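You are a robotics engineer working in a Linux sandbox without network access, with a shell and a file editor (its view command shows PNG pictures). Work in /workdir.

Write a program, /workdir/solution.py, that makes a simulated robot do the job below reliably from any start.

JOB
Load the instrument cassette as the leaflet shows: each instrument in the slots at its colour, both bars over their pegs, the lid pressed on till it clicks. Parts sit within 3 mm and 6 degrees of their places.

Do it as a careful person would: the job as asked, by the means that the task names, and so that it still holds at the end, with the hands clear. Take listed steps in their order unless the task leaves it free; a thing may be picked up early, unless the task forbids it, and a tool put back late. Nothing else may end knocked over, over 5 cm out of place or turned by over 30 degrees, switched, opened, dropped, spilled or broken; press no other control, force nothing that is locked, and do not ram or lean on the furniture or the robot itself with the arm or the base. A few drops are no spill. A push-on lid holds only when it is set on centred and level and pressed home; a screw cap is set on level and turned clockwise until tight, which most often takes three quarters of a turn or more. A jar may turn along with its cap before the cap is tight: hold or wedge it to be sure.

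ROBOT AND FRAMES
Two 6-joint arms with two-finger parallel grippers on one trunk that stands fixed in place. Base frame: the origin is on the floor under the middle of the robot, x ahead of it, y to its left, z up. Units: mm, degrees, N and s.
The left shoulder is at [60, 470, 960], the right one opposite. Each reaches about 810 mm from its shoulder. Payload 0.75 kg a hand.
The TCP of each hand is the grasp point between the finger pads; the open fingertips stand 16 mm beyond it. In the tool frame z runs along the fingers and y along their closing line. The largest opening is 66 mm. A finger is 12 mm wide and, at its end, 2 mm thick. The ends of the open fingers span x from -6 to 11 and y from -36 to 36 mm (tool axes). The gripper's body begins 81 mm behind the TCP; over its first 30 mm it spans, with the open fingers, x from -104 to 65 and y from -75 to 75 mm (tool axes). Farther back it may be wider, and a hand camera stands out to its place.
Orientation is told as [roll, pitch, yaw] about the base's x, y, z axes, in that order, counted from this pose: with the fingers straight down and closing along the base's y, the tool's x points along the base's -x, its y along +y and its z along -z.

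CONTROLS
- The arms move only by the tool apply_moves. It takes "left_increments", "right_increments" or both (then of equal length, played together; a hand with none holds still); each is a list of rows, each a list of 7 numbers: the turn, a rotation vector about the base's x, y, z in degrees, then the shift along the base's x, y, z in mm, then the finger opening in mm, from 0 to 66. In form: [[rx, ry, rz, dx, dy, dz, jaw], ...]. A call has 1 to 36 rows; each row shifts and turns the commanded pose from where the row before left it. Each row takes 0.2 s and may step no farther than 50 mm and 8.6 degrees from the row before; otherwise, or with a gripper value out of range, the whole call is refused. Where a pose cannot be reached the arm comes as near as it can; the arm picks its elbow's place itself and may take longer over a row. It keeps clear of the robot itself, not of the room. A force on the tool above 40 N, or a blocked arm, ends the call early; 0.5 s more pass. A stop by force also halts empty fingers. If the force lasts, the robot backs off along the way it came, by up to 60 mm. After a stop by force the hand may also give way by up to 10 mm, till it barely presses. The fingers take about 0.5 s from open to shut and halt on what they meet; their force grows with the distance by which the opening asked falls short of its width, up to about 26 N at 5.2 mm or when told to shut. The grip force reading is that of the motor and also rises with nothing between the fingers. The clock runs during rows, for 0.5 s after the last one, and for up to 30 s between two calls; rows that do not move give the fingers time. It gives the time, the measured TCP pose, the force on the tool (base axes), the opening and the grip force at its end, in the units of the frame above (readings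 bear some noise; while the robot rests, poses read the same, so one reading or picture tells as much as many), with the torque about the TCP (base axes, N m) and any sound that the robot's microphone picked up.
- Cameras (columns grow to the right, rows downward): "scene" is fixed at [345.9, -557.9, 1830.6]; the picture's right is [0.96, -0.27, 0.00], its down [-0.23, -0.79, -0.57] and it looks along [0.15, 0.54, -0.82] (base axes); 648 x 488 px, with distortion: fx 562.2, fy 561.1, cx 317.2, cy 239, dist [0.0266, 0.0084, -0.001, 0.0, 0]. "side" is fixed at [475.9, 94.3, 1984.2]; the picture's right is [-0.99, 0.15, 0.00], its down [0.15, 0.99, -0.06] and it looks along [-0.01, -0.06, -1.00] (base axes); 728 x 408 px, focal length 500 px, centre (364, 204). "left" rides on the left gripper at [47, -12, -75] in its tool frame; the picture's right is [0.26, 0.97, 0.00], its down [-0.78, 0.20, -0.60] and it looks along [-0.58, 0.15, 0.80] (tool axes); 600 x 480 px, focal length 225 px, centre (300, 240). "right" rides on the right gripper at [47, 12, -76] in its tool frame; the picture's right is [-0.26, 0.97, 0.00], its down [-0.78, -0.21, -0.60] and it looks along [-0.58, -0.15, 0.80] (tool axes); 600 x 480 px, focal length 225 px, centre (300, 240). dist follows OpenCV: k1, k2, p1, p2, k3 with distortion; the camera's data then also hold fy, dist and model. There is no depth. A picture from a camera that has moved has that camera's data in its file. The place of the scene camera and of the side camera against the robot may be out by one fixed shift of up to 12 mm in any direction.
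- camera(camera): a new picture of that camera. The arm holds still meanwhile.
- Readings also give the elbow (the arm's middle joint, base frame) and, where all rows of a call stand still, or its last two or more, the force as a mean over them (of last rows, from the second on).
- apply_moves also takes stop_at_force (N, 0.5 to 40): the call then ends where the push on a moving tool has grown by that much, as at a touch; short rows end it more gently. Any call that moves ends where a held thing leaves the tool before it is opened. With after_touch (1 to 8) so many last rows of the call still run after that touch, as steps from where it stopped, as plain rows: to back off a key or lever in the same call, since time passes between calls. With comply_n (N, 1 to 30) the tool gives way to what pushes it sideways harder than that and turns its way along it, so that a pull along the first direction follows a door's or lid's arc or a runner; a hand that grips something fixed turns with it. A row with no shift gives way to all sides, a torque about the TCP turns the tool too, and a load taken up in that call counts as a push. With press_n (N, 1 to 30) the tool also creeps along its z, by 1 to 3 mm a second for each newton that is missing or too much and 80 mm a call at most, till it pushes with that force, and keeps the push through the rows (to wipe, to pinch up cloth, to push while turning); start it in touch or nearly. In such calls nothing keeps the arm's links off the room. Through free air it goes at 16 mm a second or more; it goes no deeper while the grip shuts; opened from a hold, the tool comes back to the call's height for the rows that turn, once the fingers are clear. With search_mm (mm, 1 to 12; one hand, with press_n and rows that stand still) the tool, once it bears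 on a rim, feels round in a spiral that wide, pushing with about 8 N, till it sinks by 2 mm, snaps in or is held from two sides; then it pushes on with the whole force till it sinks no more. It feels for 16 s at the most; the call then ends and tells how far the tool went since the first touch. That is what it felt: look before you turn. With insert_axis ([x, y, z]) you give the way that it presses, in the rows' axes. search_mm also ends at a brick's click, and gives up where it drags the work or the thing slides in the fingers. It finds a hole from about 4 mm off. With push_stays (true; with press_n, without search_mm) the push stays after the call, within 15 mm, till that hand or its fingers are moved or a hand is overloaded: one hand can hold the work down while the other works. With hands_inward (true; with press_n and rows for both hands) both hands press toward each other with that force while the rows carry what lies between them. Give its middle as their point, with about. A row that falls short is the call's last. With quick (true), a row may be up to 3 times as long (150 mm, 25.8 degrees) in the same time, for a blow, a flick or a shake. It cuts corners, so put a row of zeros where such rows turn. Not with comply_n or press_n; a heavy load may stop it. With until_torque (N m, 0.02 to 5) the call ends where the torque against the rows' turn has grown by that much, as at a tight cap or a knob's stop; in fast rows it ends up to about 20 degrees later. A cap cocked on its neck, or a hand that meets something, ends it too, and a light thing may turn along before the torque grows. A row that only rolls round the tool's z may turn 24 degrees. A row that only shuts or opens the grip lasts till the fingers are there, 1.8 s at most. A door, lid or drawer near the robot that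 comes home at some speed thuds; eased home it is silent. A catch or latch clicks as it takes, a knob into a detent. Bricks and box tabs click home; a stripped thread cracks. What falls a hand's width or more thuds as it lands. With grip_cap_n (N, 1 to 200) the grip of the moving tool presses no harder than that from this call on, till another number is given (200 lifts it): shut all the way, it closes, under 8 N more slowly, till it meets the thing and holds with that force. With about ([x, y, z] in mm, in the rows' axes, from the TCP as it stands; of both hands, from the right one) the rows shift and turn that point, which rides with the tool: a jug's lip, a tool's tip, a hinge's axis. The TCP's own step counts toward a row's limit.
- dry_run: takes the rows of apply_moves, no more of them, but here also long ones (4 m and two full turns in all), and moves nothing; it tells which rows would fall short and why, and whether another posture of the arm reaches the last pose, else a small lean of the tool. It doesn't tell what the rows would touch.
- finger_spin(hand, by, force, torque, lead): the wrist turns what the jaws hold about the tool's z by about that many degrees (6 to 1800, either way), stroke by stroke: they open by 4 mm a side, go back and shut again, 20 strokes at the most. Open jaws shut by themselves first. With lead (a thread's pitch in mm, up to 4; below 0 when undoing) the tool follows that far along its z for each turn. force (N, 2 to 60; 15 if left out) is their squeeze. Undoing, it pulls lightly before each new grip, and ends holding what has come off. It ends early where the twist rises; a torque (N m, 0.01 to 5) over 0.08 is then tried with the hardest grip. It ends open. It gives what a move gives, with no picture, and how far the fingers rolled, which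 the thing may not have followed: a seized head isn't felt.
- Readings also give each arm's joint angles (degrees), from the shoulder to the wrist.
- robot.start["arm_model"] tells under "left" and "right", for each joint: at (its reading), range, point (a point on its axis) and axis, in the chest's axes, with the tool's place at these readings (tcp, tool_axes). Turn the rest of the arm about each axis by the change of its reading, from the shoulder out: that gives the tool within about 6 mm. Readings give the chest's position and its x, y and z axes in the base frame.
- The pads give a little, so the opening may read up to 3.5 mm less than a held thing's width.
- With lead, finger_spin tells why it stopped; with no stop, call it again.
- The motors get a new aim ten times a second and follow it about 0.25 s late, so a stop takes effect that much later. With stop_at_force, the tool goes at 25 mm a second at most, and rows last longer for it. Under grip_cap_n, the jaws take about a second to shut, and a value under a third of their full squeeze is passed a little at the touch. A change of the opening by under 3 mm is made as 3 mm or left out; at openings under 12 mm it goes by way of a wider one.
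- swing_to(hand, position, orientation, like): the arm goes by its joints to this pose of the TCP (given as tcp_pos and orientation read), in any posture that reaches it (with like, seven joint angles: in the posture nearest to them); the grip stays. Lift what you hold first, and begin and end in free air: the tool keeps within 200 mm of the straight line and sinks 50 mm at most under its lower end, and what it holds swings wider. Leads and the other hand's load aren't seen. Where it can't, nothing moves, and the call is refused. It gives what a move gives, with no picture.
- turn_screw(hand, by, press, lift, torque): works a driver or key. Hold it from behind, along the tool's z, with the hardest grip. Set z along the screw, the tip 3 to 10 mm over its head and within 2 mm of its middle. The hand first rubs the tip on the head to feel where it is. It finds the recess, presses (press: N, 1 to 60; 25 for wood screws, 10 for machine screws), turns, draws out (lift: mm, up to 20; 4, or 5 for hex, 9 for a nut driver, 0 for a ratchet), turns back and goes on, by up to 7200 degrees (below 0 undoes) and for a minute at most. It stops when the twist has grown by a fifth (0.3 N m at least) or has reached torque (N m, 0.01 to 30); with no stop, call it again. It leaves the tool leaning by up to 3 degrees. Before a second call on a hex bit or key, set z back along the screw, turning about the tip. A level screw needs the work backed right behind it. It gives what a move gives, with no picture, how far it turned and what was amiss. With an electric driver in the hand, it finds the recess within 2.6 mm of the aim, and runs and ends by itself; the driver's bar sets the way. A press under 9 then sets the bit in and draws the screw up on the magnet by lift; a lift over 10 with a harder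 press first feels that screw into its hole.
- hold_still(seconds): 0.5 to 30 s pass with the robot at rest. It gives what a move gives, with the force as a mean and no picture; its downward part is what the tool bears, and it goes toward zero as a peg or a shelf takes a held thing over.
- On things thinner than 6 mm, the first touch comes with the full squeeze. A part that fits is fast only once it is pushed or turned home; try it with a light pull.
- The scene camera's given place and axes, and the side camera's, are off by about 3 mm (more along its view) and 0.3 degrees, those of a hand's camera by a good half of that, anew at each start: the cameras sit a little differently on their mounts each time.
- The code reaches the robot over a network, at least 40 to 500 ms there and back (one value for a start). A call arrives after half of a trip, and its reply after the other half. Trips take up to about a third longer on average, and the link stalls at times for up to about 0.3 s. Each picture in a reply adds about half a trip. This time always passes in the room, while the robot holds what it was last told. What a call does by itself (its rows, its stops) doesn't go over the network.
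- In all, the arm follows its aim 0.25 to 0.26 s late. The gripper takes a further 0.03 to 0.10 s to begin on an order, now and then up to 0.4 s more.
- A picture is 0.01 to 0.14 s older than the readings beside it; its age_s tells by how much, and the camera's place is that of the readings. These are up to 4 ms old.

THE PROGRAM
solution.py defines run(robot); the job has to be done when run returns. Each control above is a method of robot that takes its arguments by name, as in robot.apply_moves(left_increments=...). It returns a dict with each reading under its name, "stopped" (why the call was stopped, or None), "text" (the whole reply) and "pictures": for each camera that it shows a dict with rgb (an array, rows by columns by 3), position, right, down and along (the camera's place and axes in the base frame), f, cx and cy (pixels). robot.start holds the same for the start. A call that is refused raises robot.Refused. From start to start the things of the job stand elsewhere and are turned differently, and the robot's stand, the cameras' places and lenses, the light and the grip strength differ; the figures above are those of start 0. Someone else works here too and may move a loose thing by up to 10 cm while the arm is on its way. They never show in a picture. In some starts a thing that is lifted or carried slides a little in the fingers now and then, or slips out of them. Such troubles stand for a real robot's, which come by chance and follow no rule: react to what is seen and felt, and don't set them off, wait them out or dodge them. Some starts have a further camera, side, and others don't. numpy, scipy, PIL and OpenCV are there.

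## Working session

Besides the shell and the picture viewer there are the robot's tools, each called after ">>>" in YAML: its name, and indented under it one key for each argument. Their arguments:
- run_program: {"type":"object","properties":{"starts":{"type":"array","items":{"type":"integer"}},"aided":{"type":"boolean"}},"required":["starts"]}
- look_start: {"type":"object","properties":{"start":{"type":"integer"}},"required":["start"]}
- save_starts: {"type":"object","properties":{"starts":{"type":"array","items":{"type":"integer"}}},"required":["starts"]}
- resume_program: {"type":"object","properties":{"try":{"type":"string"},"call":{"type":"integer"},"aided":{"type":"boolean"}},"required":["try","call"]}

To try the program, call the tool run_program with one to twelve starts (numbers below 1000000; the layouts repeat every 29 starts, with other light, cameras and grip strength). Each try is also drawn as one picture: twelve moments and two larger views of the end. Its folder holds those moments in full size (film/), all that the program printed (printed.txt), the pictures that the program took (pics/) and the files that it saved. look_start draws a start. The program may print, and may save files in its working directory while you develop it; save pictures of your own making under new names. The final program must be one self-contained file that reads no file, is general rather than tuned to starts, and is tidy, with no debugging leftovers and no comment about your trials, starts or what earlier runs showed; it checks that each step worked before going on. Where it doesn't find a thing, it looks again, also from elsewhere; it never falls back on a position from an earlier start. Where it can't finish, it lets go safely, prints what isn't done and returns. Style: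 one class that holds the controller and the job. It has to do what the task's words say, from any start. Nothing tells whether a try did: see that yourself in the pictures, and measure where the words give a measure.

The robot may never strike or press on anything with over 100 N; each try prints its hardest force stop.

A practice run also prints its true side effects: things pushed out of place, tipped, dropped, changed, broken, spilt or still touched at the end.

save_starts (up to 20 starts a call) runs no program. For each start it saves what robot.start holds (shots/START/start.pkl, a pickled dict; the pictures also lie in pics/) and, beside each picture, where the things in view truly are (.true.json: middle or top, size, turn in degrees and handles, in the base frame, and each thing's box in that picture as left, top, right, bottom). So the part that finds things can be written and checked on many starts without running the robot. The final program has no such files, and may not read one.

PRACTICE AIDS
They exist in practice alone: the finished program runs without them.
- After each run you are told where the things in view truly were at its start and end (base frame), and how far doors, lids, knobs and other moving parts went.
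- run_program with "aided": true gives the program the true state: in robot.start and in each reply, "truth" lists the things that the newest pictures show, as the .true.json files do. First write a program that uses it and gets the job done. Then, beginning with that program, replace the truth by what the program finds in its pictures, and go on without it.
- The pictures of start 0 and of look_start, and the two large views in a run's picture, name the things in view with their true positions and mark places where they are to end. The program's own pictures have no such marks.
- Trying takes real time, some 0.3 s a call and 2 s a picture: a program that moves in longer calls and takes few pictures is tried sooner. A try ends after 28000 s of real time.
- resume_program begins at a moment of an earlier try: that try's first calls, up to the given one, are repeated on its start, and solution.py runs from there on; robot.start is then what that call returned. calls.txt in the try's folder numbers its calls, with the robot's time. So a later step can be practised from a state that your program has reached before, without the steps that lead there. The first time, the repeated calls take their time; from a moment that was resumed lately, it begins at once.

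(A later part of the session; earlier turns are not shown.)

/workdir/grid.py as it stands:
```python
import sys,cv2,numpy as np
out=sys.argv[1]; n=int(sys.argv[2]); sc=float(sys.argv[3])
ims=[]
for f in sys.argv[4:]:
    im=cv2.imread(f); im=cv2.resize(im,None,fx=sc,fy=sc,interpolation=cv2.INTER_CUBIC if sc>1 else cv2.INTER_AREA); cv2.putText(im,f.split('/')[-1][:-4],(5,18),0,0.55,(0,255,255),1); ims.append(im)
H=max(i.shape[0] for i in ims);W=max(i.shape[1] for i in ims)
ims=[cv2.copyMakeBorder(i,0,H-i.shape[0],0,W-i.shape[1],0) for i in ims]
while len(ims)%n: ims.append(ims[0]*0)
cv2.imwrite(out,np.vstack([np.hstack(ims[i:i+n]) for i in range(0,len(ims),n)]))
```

View /workdir/v/a.png

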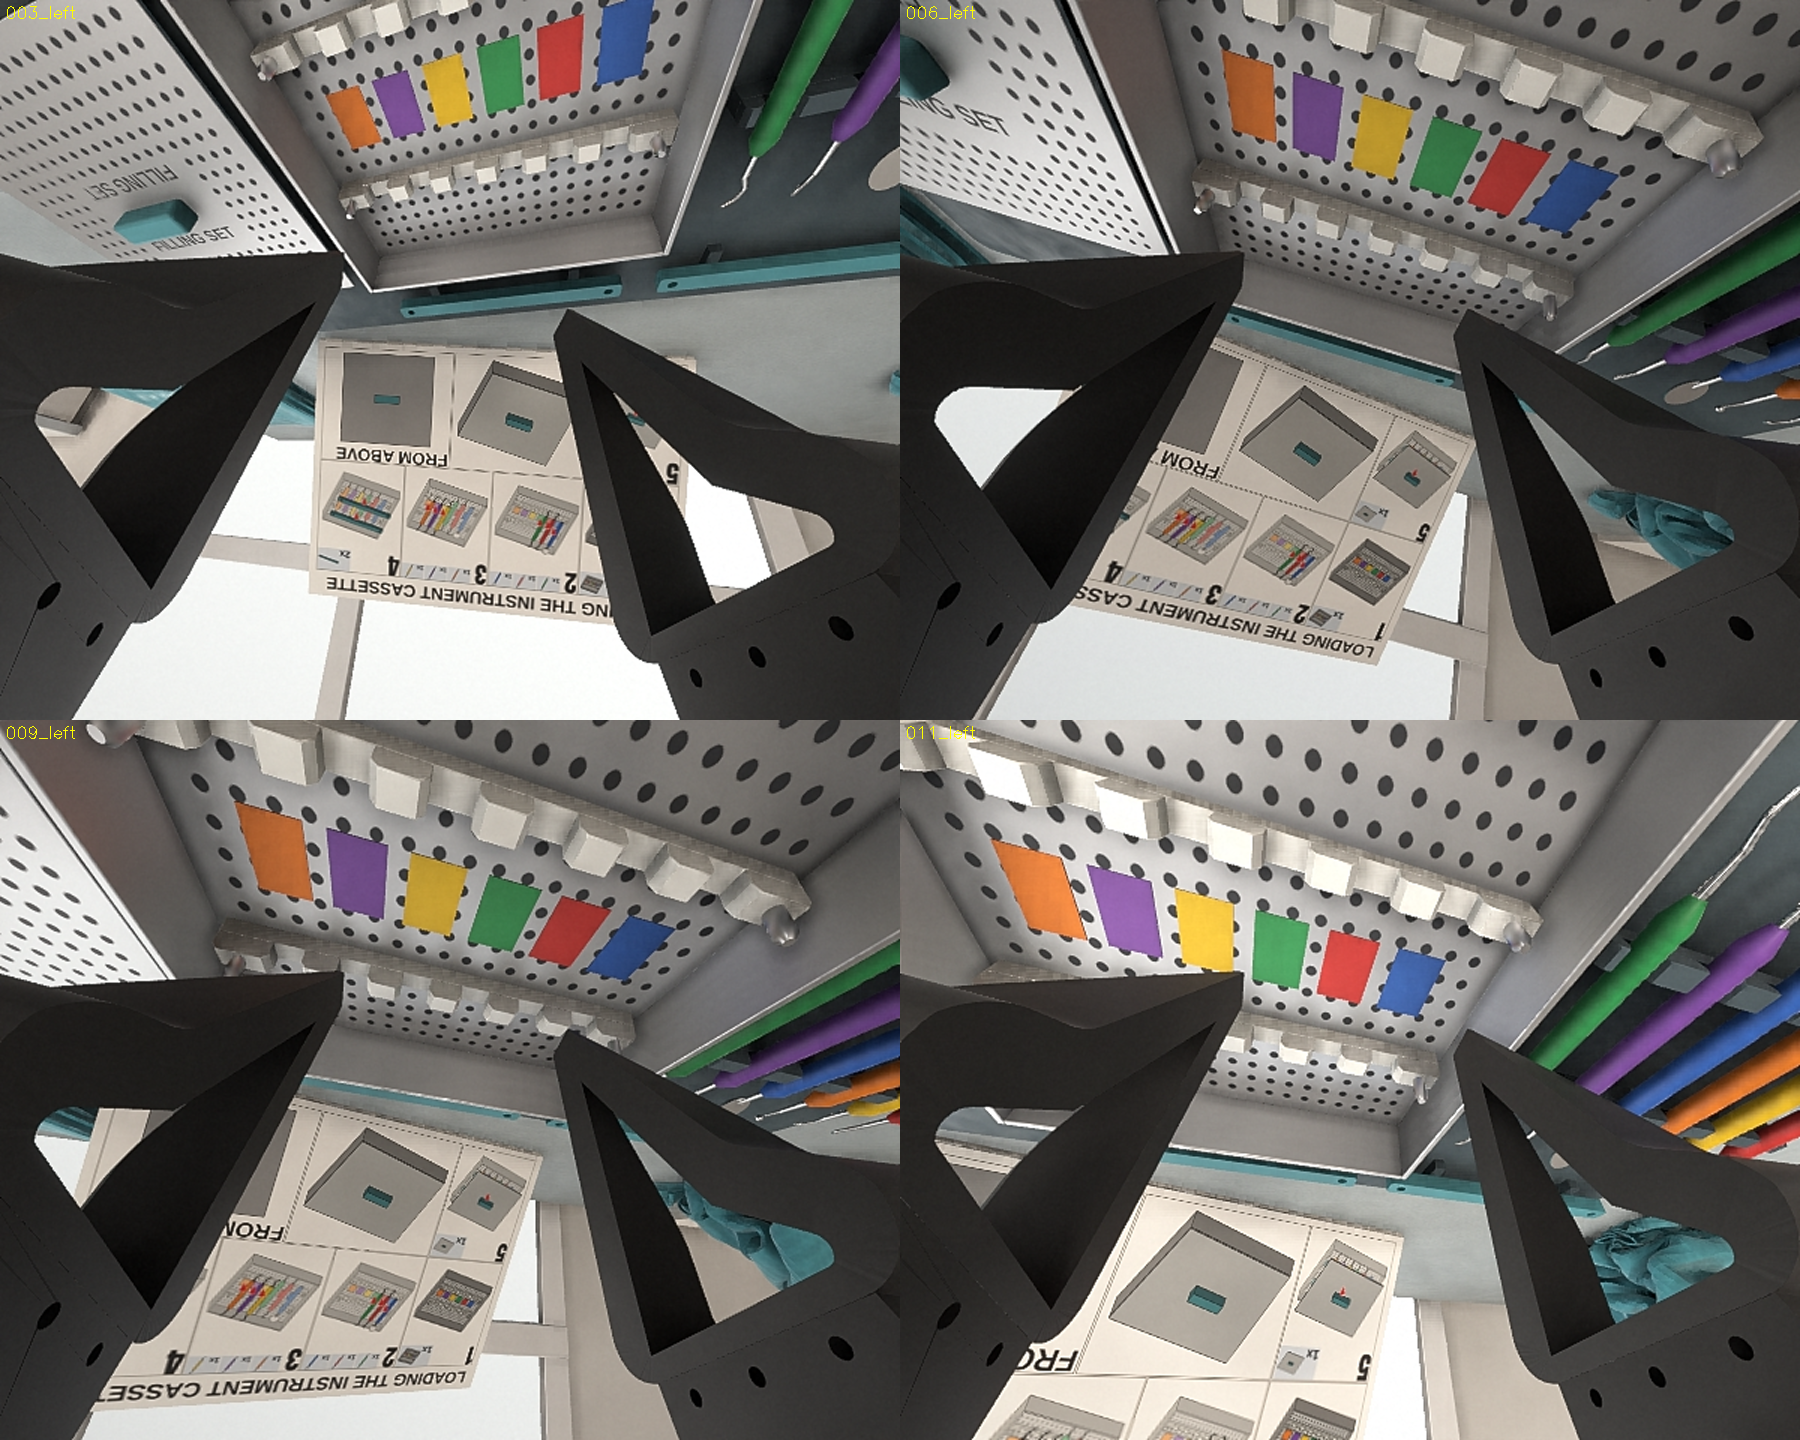

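View /workdir/v/b.png

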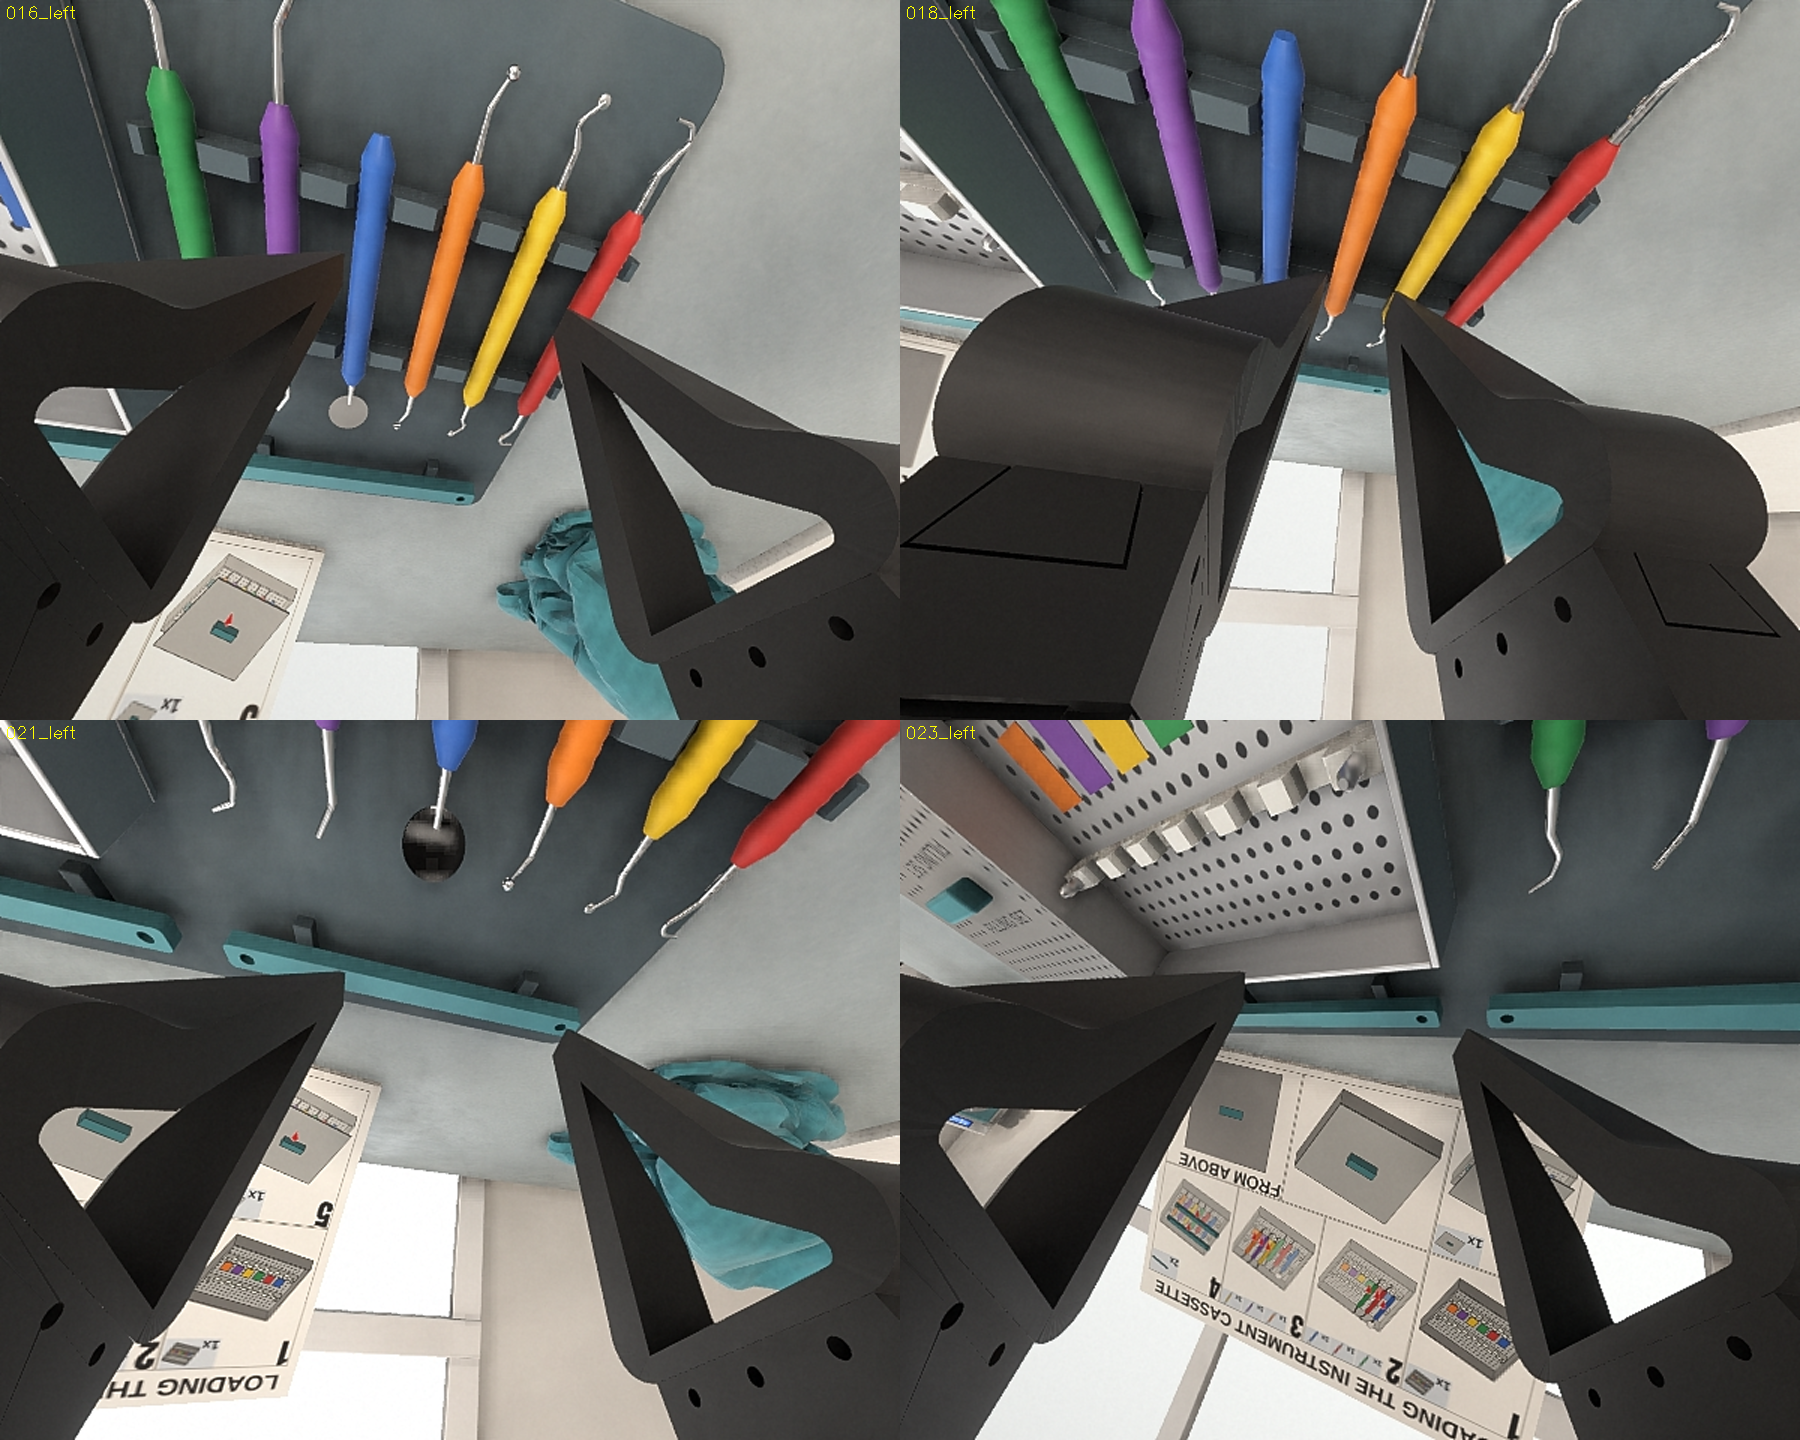

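```bash
cd /workdir && P=runs/004_start2/pics; python3 grid.py v/a.png 2 1.5 $P/026_left.png $P/031_left.png $P/033_right.png $P/035_right.png; cat $P/009_left.json
```

```text
{"position": [345.3, 34.5, 1019.9], "right": [-0.2241, 0.9691, -0.1033], "down": [0.4547, 0.1977, 0.8684], "along": [0.8619, 0.1477, -0.485], "f": 225.2, "cx": 300.0, "cy": 240.0, "age_s": 0.037}
```

View /workdir/v/a.png

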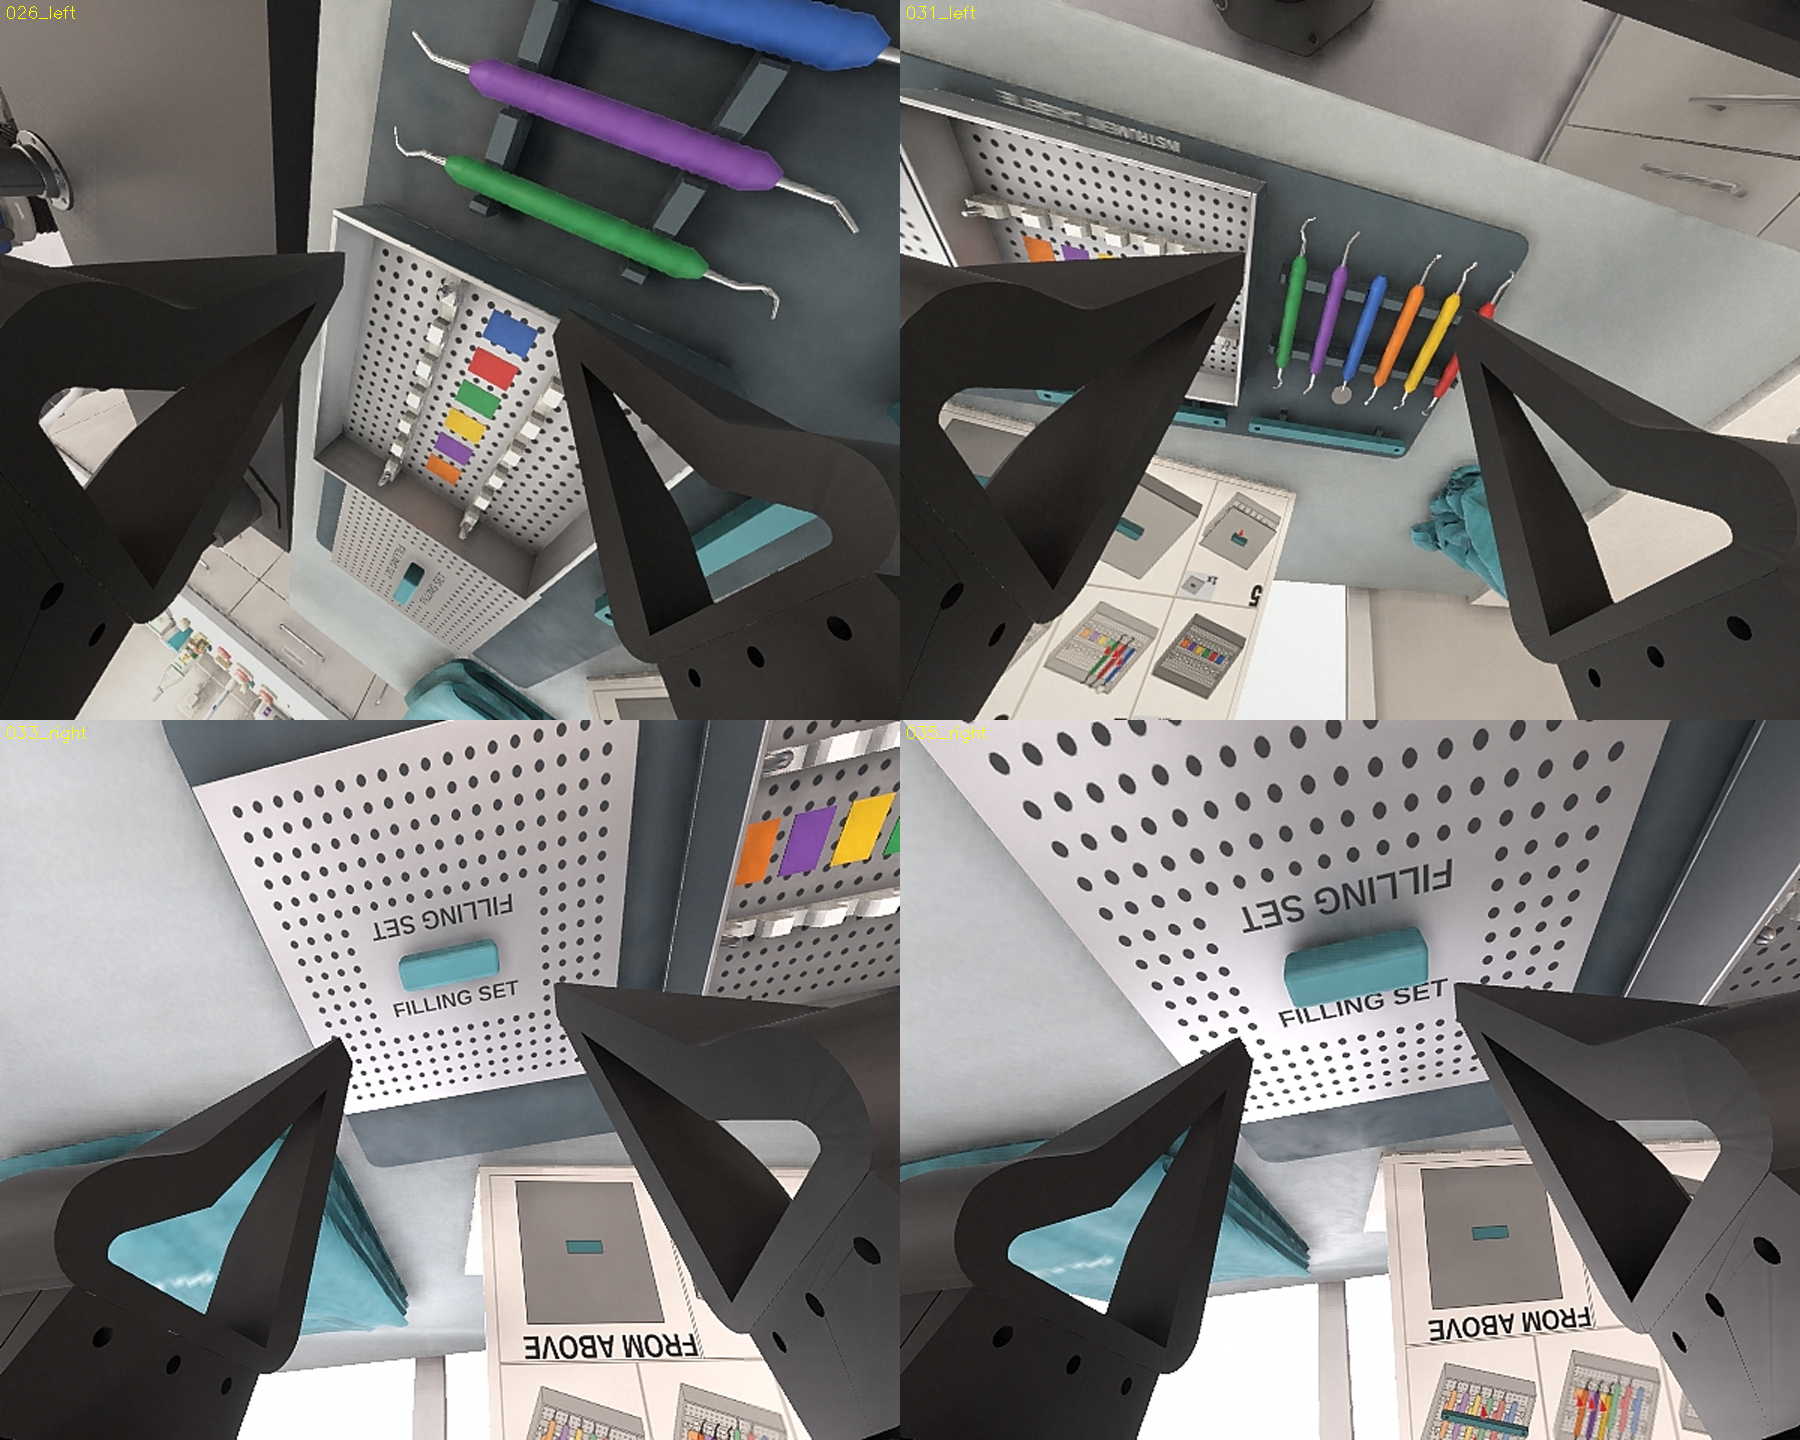

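```bash
cd /workdir && cat > dev.py <<'E'
import numpy as np, cv2, json, pickle
from scipy.spatial.transform import Rotation as Rot
from scipy.optimize import least_squares
def load(path):
    j=json.load(open(path+'.json')); j['rgb']=cv2.imread(path+'.png')[:,:,::-1].copy(); return j
class Cam:
    def __init__(s,p,R=None,t=None):
        s.p=p; s.rgb=p['rgb']
        s.R=np.array([p['right'],p['down'],p['along']],float).T if R is None else R
        u,_,v=np.linalg.svd(s.R); s.R=u@v
        s.t=np.array(p['position'],float) if t is None else t
        s.K=np.array([[p['f'],0,p['cx']-.5],[0,p.get('fy',p['f']),p['cy']-.5],[0,0,1]])
        s.dist=np.array(p.get('dist',[0,0,0,0,0]),float)
    def proj(s,P):
        P=np.asarray(P,float); q=(P-s.t)@s.R; z=np.maximum(q[...,2],1e-3); x=q[...,0]/z; y=q[...,1]/z
        k1,k2,p1,p2,k3=s.dist; r=x*x+y*y; g=1+k1*r+k2*r*r+k3*r**3
        xd=x*g+2*p1*x*y+p2*(r+2*x*x); yd=y*g+p1*(r+2*y*y)+2*p2*x*y
        return np.stack([xd*s.K[0,0]+s.K[0,2],yd*s.K[1,1]+s.K[1,2]],-1)
    def ray(s,uv):
        uv=np.asarray(uv,float); n=cv2.undistortPoints(uv.reshape(-1,1,2),s.K,s.dist).reshape(uv.shape)
        d=np.concatenate([n,np.ones(n.shape[:-1]+(1,))],-1)@s.R.T
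        return d/np.linalg.norm(d,axis=-1,keepdims=True)
    def onz(s,uv,z):
        d=s.ray(uv); return s.t+d*((z-s.t[2])/d[...,2:3])
    def inframe(s,R,t):
        return Cam(s.p,R.T@s.R,R.T@(s.t-t))
    def ortho(s,z,xr,yr,res):
        # image: right = -y, down = -x
        xs=np.arange(xr[1],xr[0],-res); ys=np.arange(yr[1],yr[0],-res)
        X,Y=np.meshgrid(xs,ys,indexing='ij'); uv=s.proj(np.stack([X,Y,X*0+z],-1)).astype(np.float32)
        return cv2.remap(s.rgb,uv[...,0],uv[...,1],cv2.INTER_CUBIC)
def Rz(a): return Rot.from_euler('z',a,degrees=True).as_matrix()
def save(n,im): cv2.imwrite('/workdir/v/'+n+'.png',im[:,:,::-1] if im.ndim==3 else im)
E
python3 - <<'E'
from dev import *
ims=[]
for n in ['003','006','009','011','026','031']:
    c=Cam(load(f'runs/004_start2/pics/{n}_left')).inframe(Rz(-3),np.array([422,43,908.]))
    im=c.ortho(2,(-110,110),(-110,110),0.4); cv2.line(im,(275,0),(275,550),(0,255,255)); cv2.line(im,(0,275),(550,275),(0,255,255)); ims.append(im)
save('a',np.vstack([np.hstack(ims[:3]),np.hstack(ims[3:])]))
E
```

```text
(no output)
```

View /workdir/v/a.png

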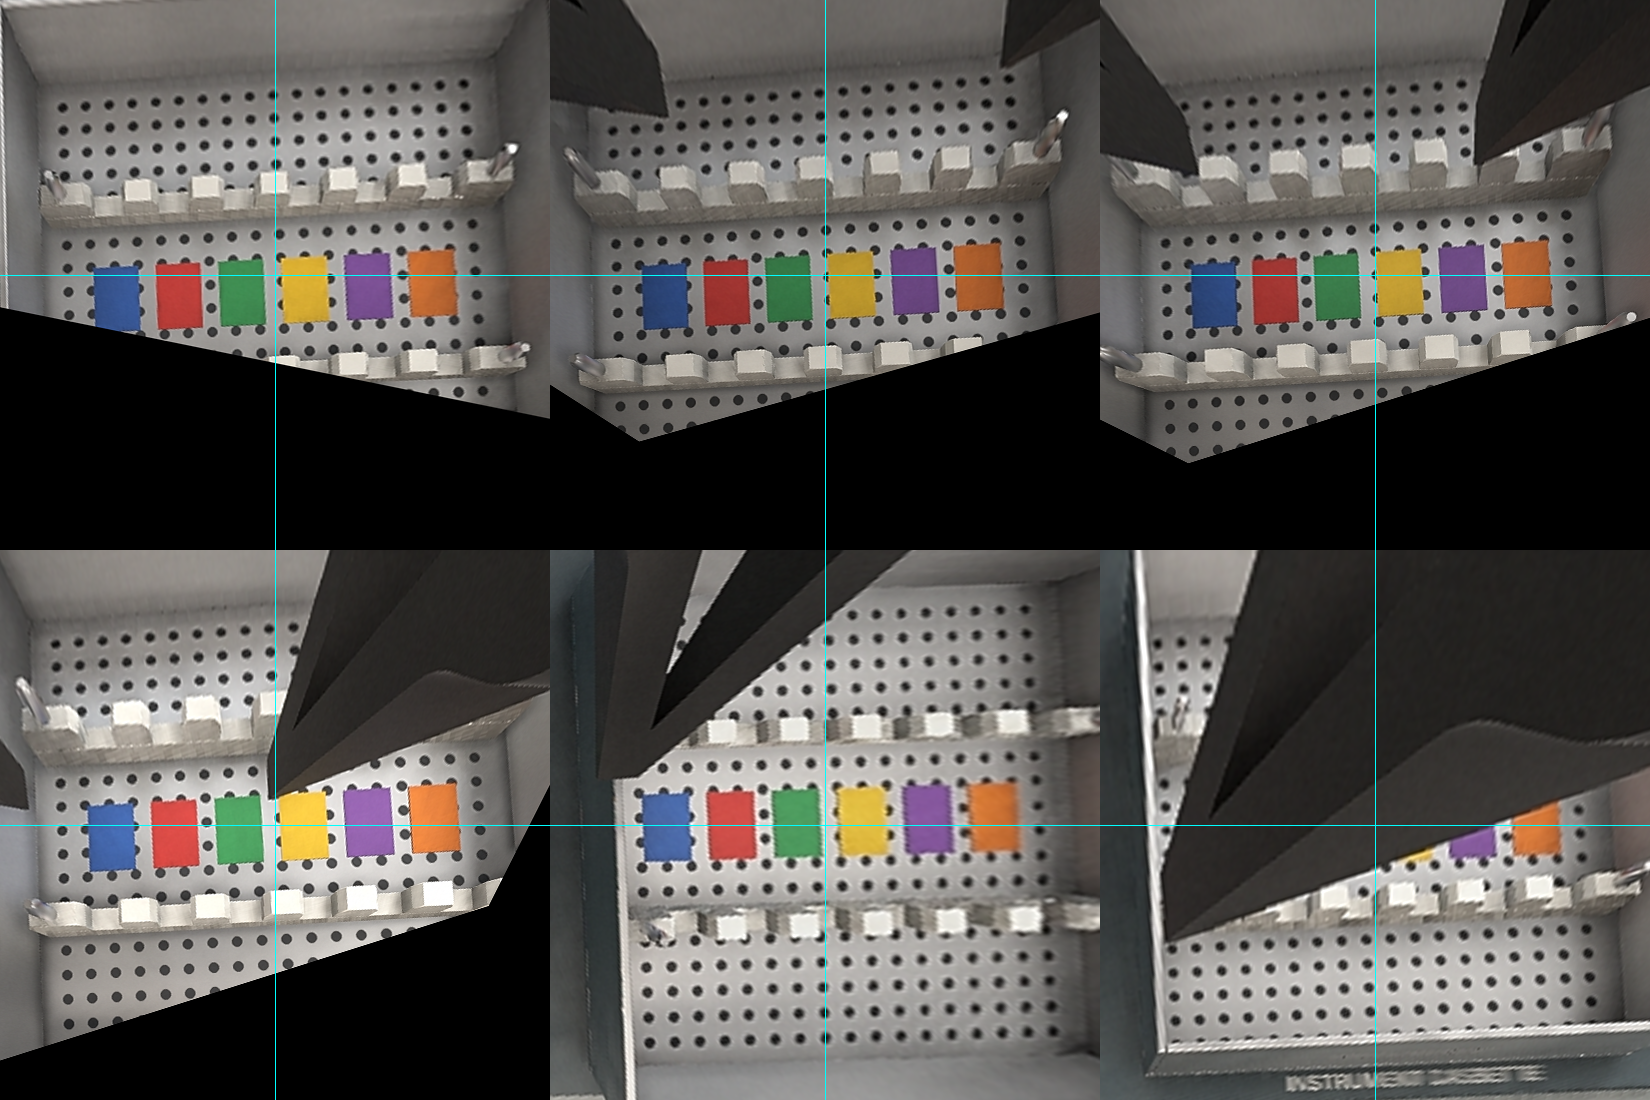

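```bash
cd /workdir && cat >> dev.py <<'E'
from scipy import ndimage as ndi
HUES=dict(red=0,orange=22,yellow=47,green=135,blue=220,purple=275)
def dots(rgb):
    g=rgb.astype(np.float32).mean(2); g=cv2.GaussianBlur(g,(0,0),0.6)
    bg=cv2.morphologyEx(g,cv2.MORPH_CLOSE,cv2.getStructuringElement(cv2.MORPH_ELLIPSE,(21,21)))
    d=1-g/(bg+1)
    n,lab,st,ce=cv2.connectedComponentsWithStats(((d>0.3)&(bg>60)).astype(np.uint8),connectivity=4)
    out=[]
    for i in range(1,n):
        x,y,w,h,a=st[i]
        if a<4 or a>350 or x<1 or y<1 or x+w>=g.shape[1] or y+h>=g.shape[0]: continue
        m=lab[y:y+h,x:x+w]==i; yy,xx=np.nonzero(m); wt=d[y:y+h,x:x+w][m]-0.25
        C=np.cov(xx,yy)+np.eye(2)/12
        if a<0.85*4*np.pi*np.sqrt(np.linalg.det(C)): continue
        ev=np.linalg.eigvalsh(C)
        if ev[1]/ev[0]>12: continue
        out.append((x+(xx*wt).sum()/wt.sum(),y+(yy*wt).sum()/wt.sum(),a))
    return np.array(out)
def tagblobs(rgb):
    hsv=cv2.cvtColor(rgb.astype(np.float32)/255,cv2.COLOR_RGB2HSV); out={}
    for k,h in HUES.items():
        m=(np.abs((hsv[...,0]-h+180)%360-180)<(11 if k in('red','orange','yellow') else 22))&(hsv[...,1]>0.4)&(hsv[...,2]>0.2)
        n,lab,st,ce=cv2.connectedComponentsWithStats(m.astype(np.uint8))
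        out[k]=[(ce[i],st[i,4]) for i in range(1,n) if st[i,4]>60]
    return out
def refine(cam,P,uv,loss='soft_l1',fs=0.3):
    def mk(x): return Cam(cam.p,Rot.from_rotvec(x[:3]).as_matrix()@cam.R,cam.t+x[3:])
    r=least_squares(lambda x:(mk(x).proj(P)-uv).ravel(),np.zeros(6),loss=loss,f_scale=fs,x_scale=[.01]*3+[1]*3)
    return mk(r.x),r.fun.reshape(-1,2)
E
cat > m1.py <<'E'
from dev import *
from scipy.spatial import cKDTree
order=['orange','purple','yellow','green','red','blue']
G=np.array([[(i-8.5)*9.3,(j-8.5)*9.3,0] for i in range(18) for j in range(18)])
res={}
ims=[]
for n in ['003','006','009','011','026','028']:
    c0=Cam(load(f'runs/004_start2/pics/{n}_left')).inframe(Rz(-3),np.array([422,43,910.]))
    tb=tagblobs(c0.rgb); P=[];uv=[]
    for i,k in enumerate(order):
        p=np.array([0,(i-2.5)*25,0]); b=min(tb[k],key=lambda b:np.linalg.norm(b[0]-c0.proj(p))); P.append(p);uv.append(b[0])
    P=np.array(P);uv=np.array(uv)
    # similarity in the floor plane
    q=c0.onz(uv,0)[:,:2]; M,_=cv2.estimateAffinePartial2D(q,P[:,:2],ransacReprojThreshold=50)
    D=dots(c0.rgb); Q=c0.onz(D[:,:2],0); ok=(c0.ray(D[:,:2])[:,2]<-0.1); D=D[ok];Q=Q[ok]; Q[:,:2]=Q[:,:2]@M[:,:2].T+M[:,2]
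    c=c0
    for rad in [25,35,50,70,100,130,130]:
        d,j=cKDTree(G).query(Q); s=(d<(3.5 if rad<60 else 1.5))&(np.hypot(Q[:,0],Q[:,1]*.6)<rad)
        c,r=refine(c,G[j[s]],D[s,:2],fs=.5); Q=c.onz(D[:,:2],0)
    print(n,s.sum(),np.median(np.abs(r)),c.t-c0.t,Rot.from_matrix(c.R@c0.R.T).as_rotvec(degrees=True), np.unique(j[s]//18),np.unique(j[s]%18))
    res[n]=(c,G[j[s]],D[s,:2],c0)
    im=c.ortho(0,(-100,100),(-100,100),0.35).copy()
    for g in G: cv2.circle(im,(int((100-g[1])/.35),int((100-g[0])/.35)),1,(255,0,0),-1)
    ims.append(im)
save('a',np.vstack([np.hstack(ims[:3]),np.hstack(ims[3:])]))
pickle.dump(res,open('m1.pkl','wb'))
E
python3 m1.py
```

```text
Traceback (most recent call last):
  File "/workdir/m1.py", line 14, in <module>
    q=c0.onz(uv,0)[:,:2]; M,_=cv2.estimateAffinePartial2D(q,P[:,:2],ransacReprojThreshold=50)
                              ~~~~~~~~~~~~~~~~~~~~~~~~~~~^^^^^^^^^^^^^^^^^^^^^^^^^^^^^^^^^^^^
cv2.error: OpenCV(4.12.0) /io/opencv/modules/calib3d/src/ptsetreg.cpp:1108: error: (-215:Assertion failed) count >= 0 && to.checkVector(2) == count in function 'estimateAffinePartial2D'
```

View /workdir/v/a.png

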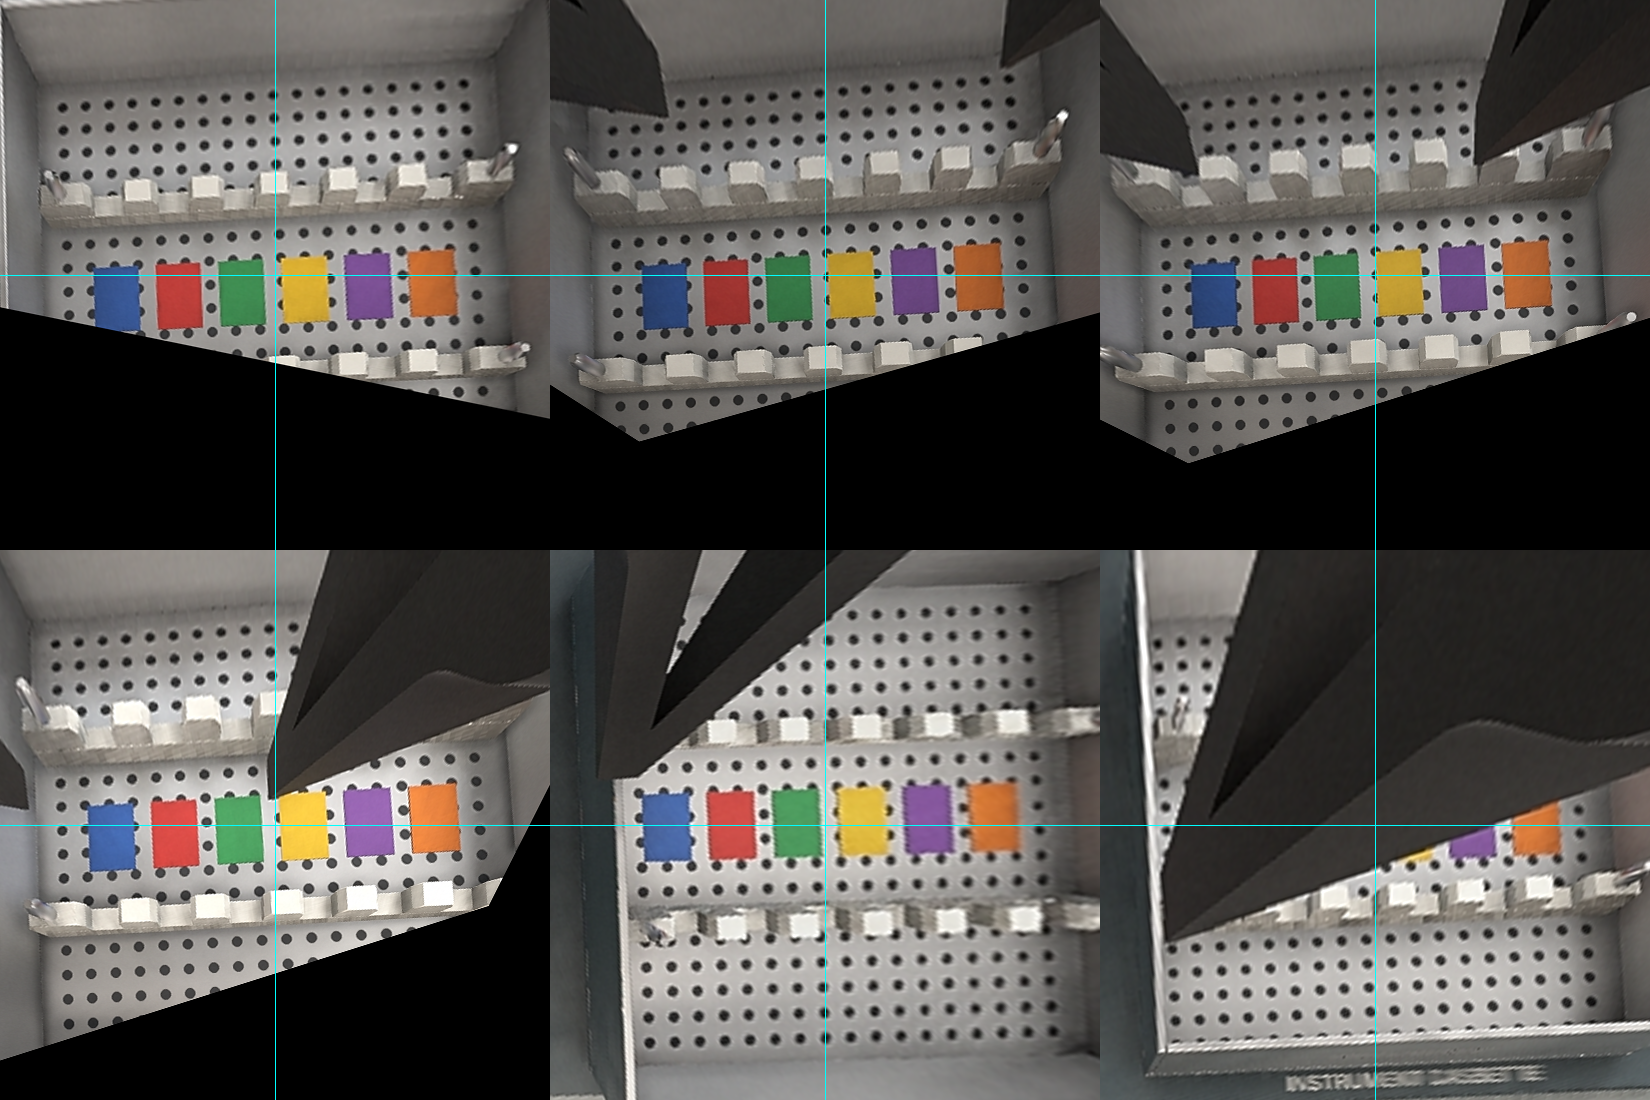

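```bash
cd /workdir && sed -i 's/cv2.estimateAffinePartial2D(q,P\[:,:2\],/cv2.estimateAffinePartial2D(q.astype(np.float32).copy(),P[:,:2].astype(np.float32).copy(),/' m1.py && python3 m1.py
```

```text
003 116 0.06463689860571264 [ 3.48549076 -4.02780273 -7.3257994 ] [ 1.31954781 -2.05527072 -2.41610394] [ 4  6  7  8  9 10 11 14 15 16 17] [ 0  1  2  3  4  5  6  7  8  9 10 11 12 13 14 15 16 17]
006 124 0.0750260049090059 [ 2.70288959 -3.0194224  -6.07922668] [ 1.41336504 -1.95986357 -2.78714641] [ 3  4  6  7  8  9 10 11 14 15 16 17] [ 0  1  2  3  4  5  6  7  8  9 10 11 12 13 14 15 16 17]
009 106 0.09724319349524535 [ 2.72084604 -2.37968491 -5.18257675] [ 1.30098324 -1.63620057 -2.90189134] [ 2  3  4  6  7  8  9 10 11 14 15 16 17] [ 0  1  2  3  4  5  6  7  8  9 10 11 12 13 14 15 16 17]
011 132 0.10643155675640514 [ 2.92684901 -3.08175705 -7.28187752] [ 1.05906687 -1.63159068 -2.82849283] [ 1  2  3  4  6  7  8  9 10 11 14 15 16 17] [ 0  1  2  3  4  5  6  7  8  9 10 11 12 13 14 15 16 17]
026 65 0.05692814030318516 [ -0.46724159 -10.49680733  -8.6251089 ] [ 0.4895126  -1.41659994 -1.83680326] [ 0  1  2  3  4  6  7  8  9 10 11 13 14 15 16 17] [ 3  5  6  7  8  9 10 11 12 13 14 15 16]
028 104 0.08526844309054127 [-0.44710479 -9.62360773 -8.63796455] [ 0.23349357 -1.34759966 -1.70991965] [ 0  1  2  3  4  6  7  8  9 10 11 13 14 15 16 17] [ 1  2  3  4  5  6  7  8  9 10 11 12 13 14 15 16 17]
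```

View /workdir/v/a.png

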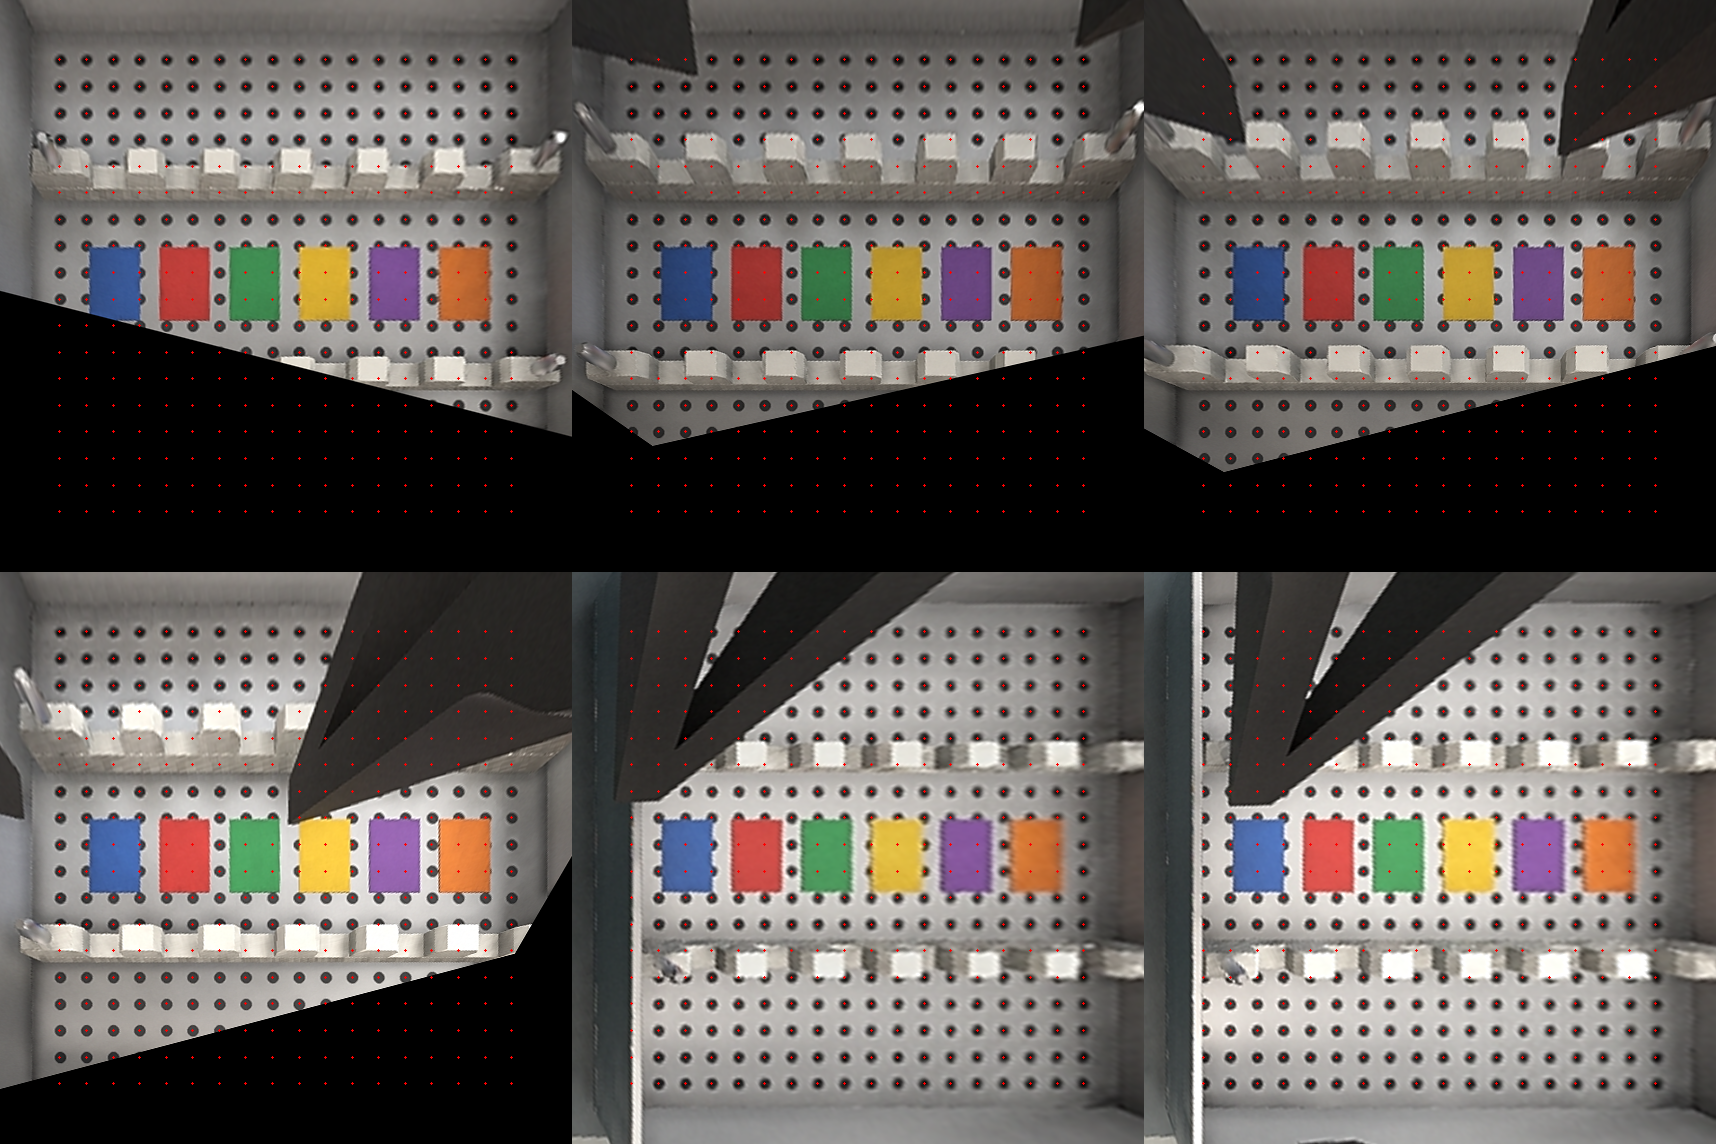

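```bash
cd /workdir && cat > kin.py <<'E'
import numpy as np
from scipy.spatial.transform import Rotation as Rot
R0=np.diag([-1.,1,-1])
def ori(r): return Rot.from_euler('xyz',r,degrees=True).as_matrix()@R0
def rpy(R): return Rot.from_matrix(R@R0).as_euler('xyz',degrees=True)
def unit(v): v=np.array(v,float); return v/np.linalg.norm(v)
def rot(v): return Rot.from_rotvec(v,degrees=True).as_matrix()
def rv(R): return Rot.from_matrix(R).as_rotvec(degrees=True)
J=[0,1,3,4,5,6]
class Arm:
    def __init__(s,st,h):
        m=st['arm_model'][h]; s.o=np.array([0,0,960.])
        s.at=np.array(m['at'])[J]; s.pt=np.array(m['point'])[J]+s.o; s.ax=np.array([unit(a) for a in np.array(m['axis'])[J]])
        s.rng=np.array(m['range'])[J]; s.p=np.array(m['tcp'])+s.o; u,_,v=np.linalg.svd(np.array(m['tool_axes']).T); s.R=u@v
    def fk(s,q):
        R=np.eye(3);t=np.zeros(3);A=[];P=[]
        for i in range(6):
            A.append(R@s.ax[i]);P.append(R@s.pt[i]+t)
            r=rot(s.ax[i]*(q[i]-s.at[i])); t=t+R@(s.pt[i]-r@s.pt[i]); R=R@r
        p=R@s.p+t; A=np.array(A);P=np.array(P)
        return p,R@s.R,np.vstack([np.cross(A,p-P).T*np.pi/180,A.T])
    def ik(s,p,R,q):
        q=np.array(q,float)
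        for _ in range(100):
            a,b,Jc=s.fk(q); e=np.r_[p-a,rv(R@b.T)]
            if np.abs(e).max()<1e-3: break
            d=np.linalg.solve(Jc.T@Jc+1e-3*np.eye(6),Jc.T@e); q=np.clip(q+d*min(1,10/np.abs(d).max()),s.rng[:,0],s.rng[:,1])
        return q,np.abs(e).max()
E
python3 - <<'E'
import pickle,numpy as np
from kin import *
st=pickle.load(open('shots/2/start.pkl','rb')); L=pickle.load(open('runs/004_start2/log.pkl','rb'))
for h in('left','right'):
  a=Arm(st,h)
  for r in L[:14:2]:
    p,R,_=a.fk(np.array(r[h+'_joint angles'])[J]); print(h,np.round(p-r[h+'_tcp_pos'],1),np.round(rv(R@ori(r[h+'_orientation']).T),2))
for r in L:
    for c,p in r['pictures'].items():
        if c in('left','right'):
            R=ori(r[c+'_orientation']); print(c,np.round(R.T@(p['position']-r[c+'_tcp_pos']),1),np.round(R.T@p['along'],3),np.round(R.T@p['right'],3))
a=Arm(st,'left')
for th in (25,35):
  R=rot([0,-th,0])@rot([0,0,180])@R0; print(np.round(a.ik(np.array([422,43,990]),R,[50,20,80,0,60,-120])[0]))
  R=rot([0,-th,0])@rot([0,0,180])@R0; print(np.round(a.ik(np.array([422,323,990]),R,[50,20,80,0,60,-120])[0]))
  R=rot([-th,0,0])@rot([0,0,90])@R0; print(np.round(a.ik(np.array([452,43,990]),R,[50,20,80,0,60,120])[0]))
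E
```

```text
Traceback (most recent call last):
  File "<stdin>", line 7, in <module>
KeyError: 'left_joint angles'
```

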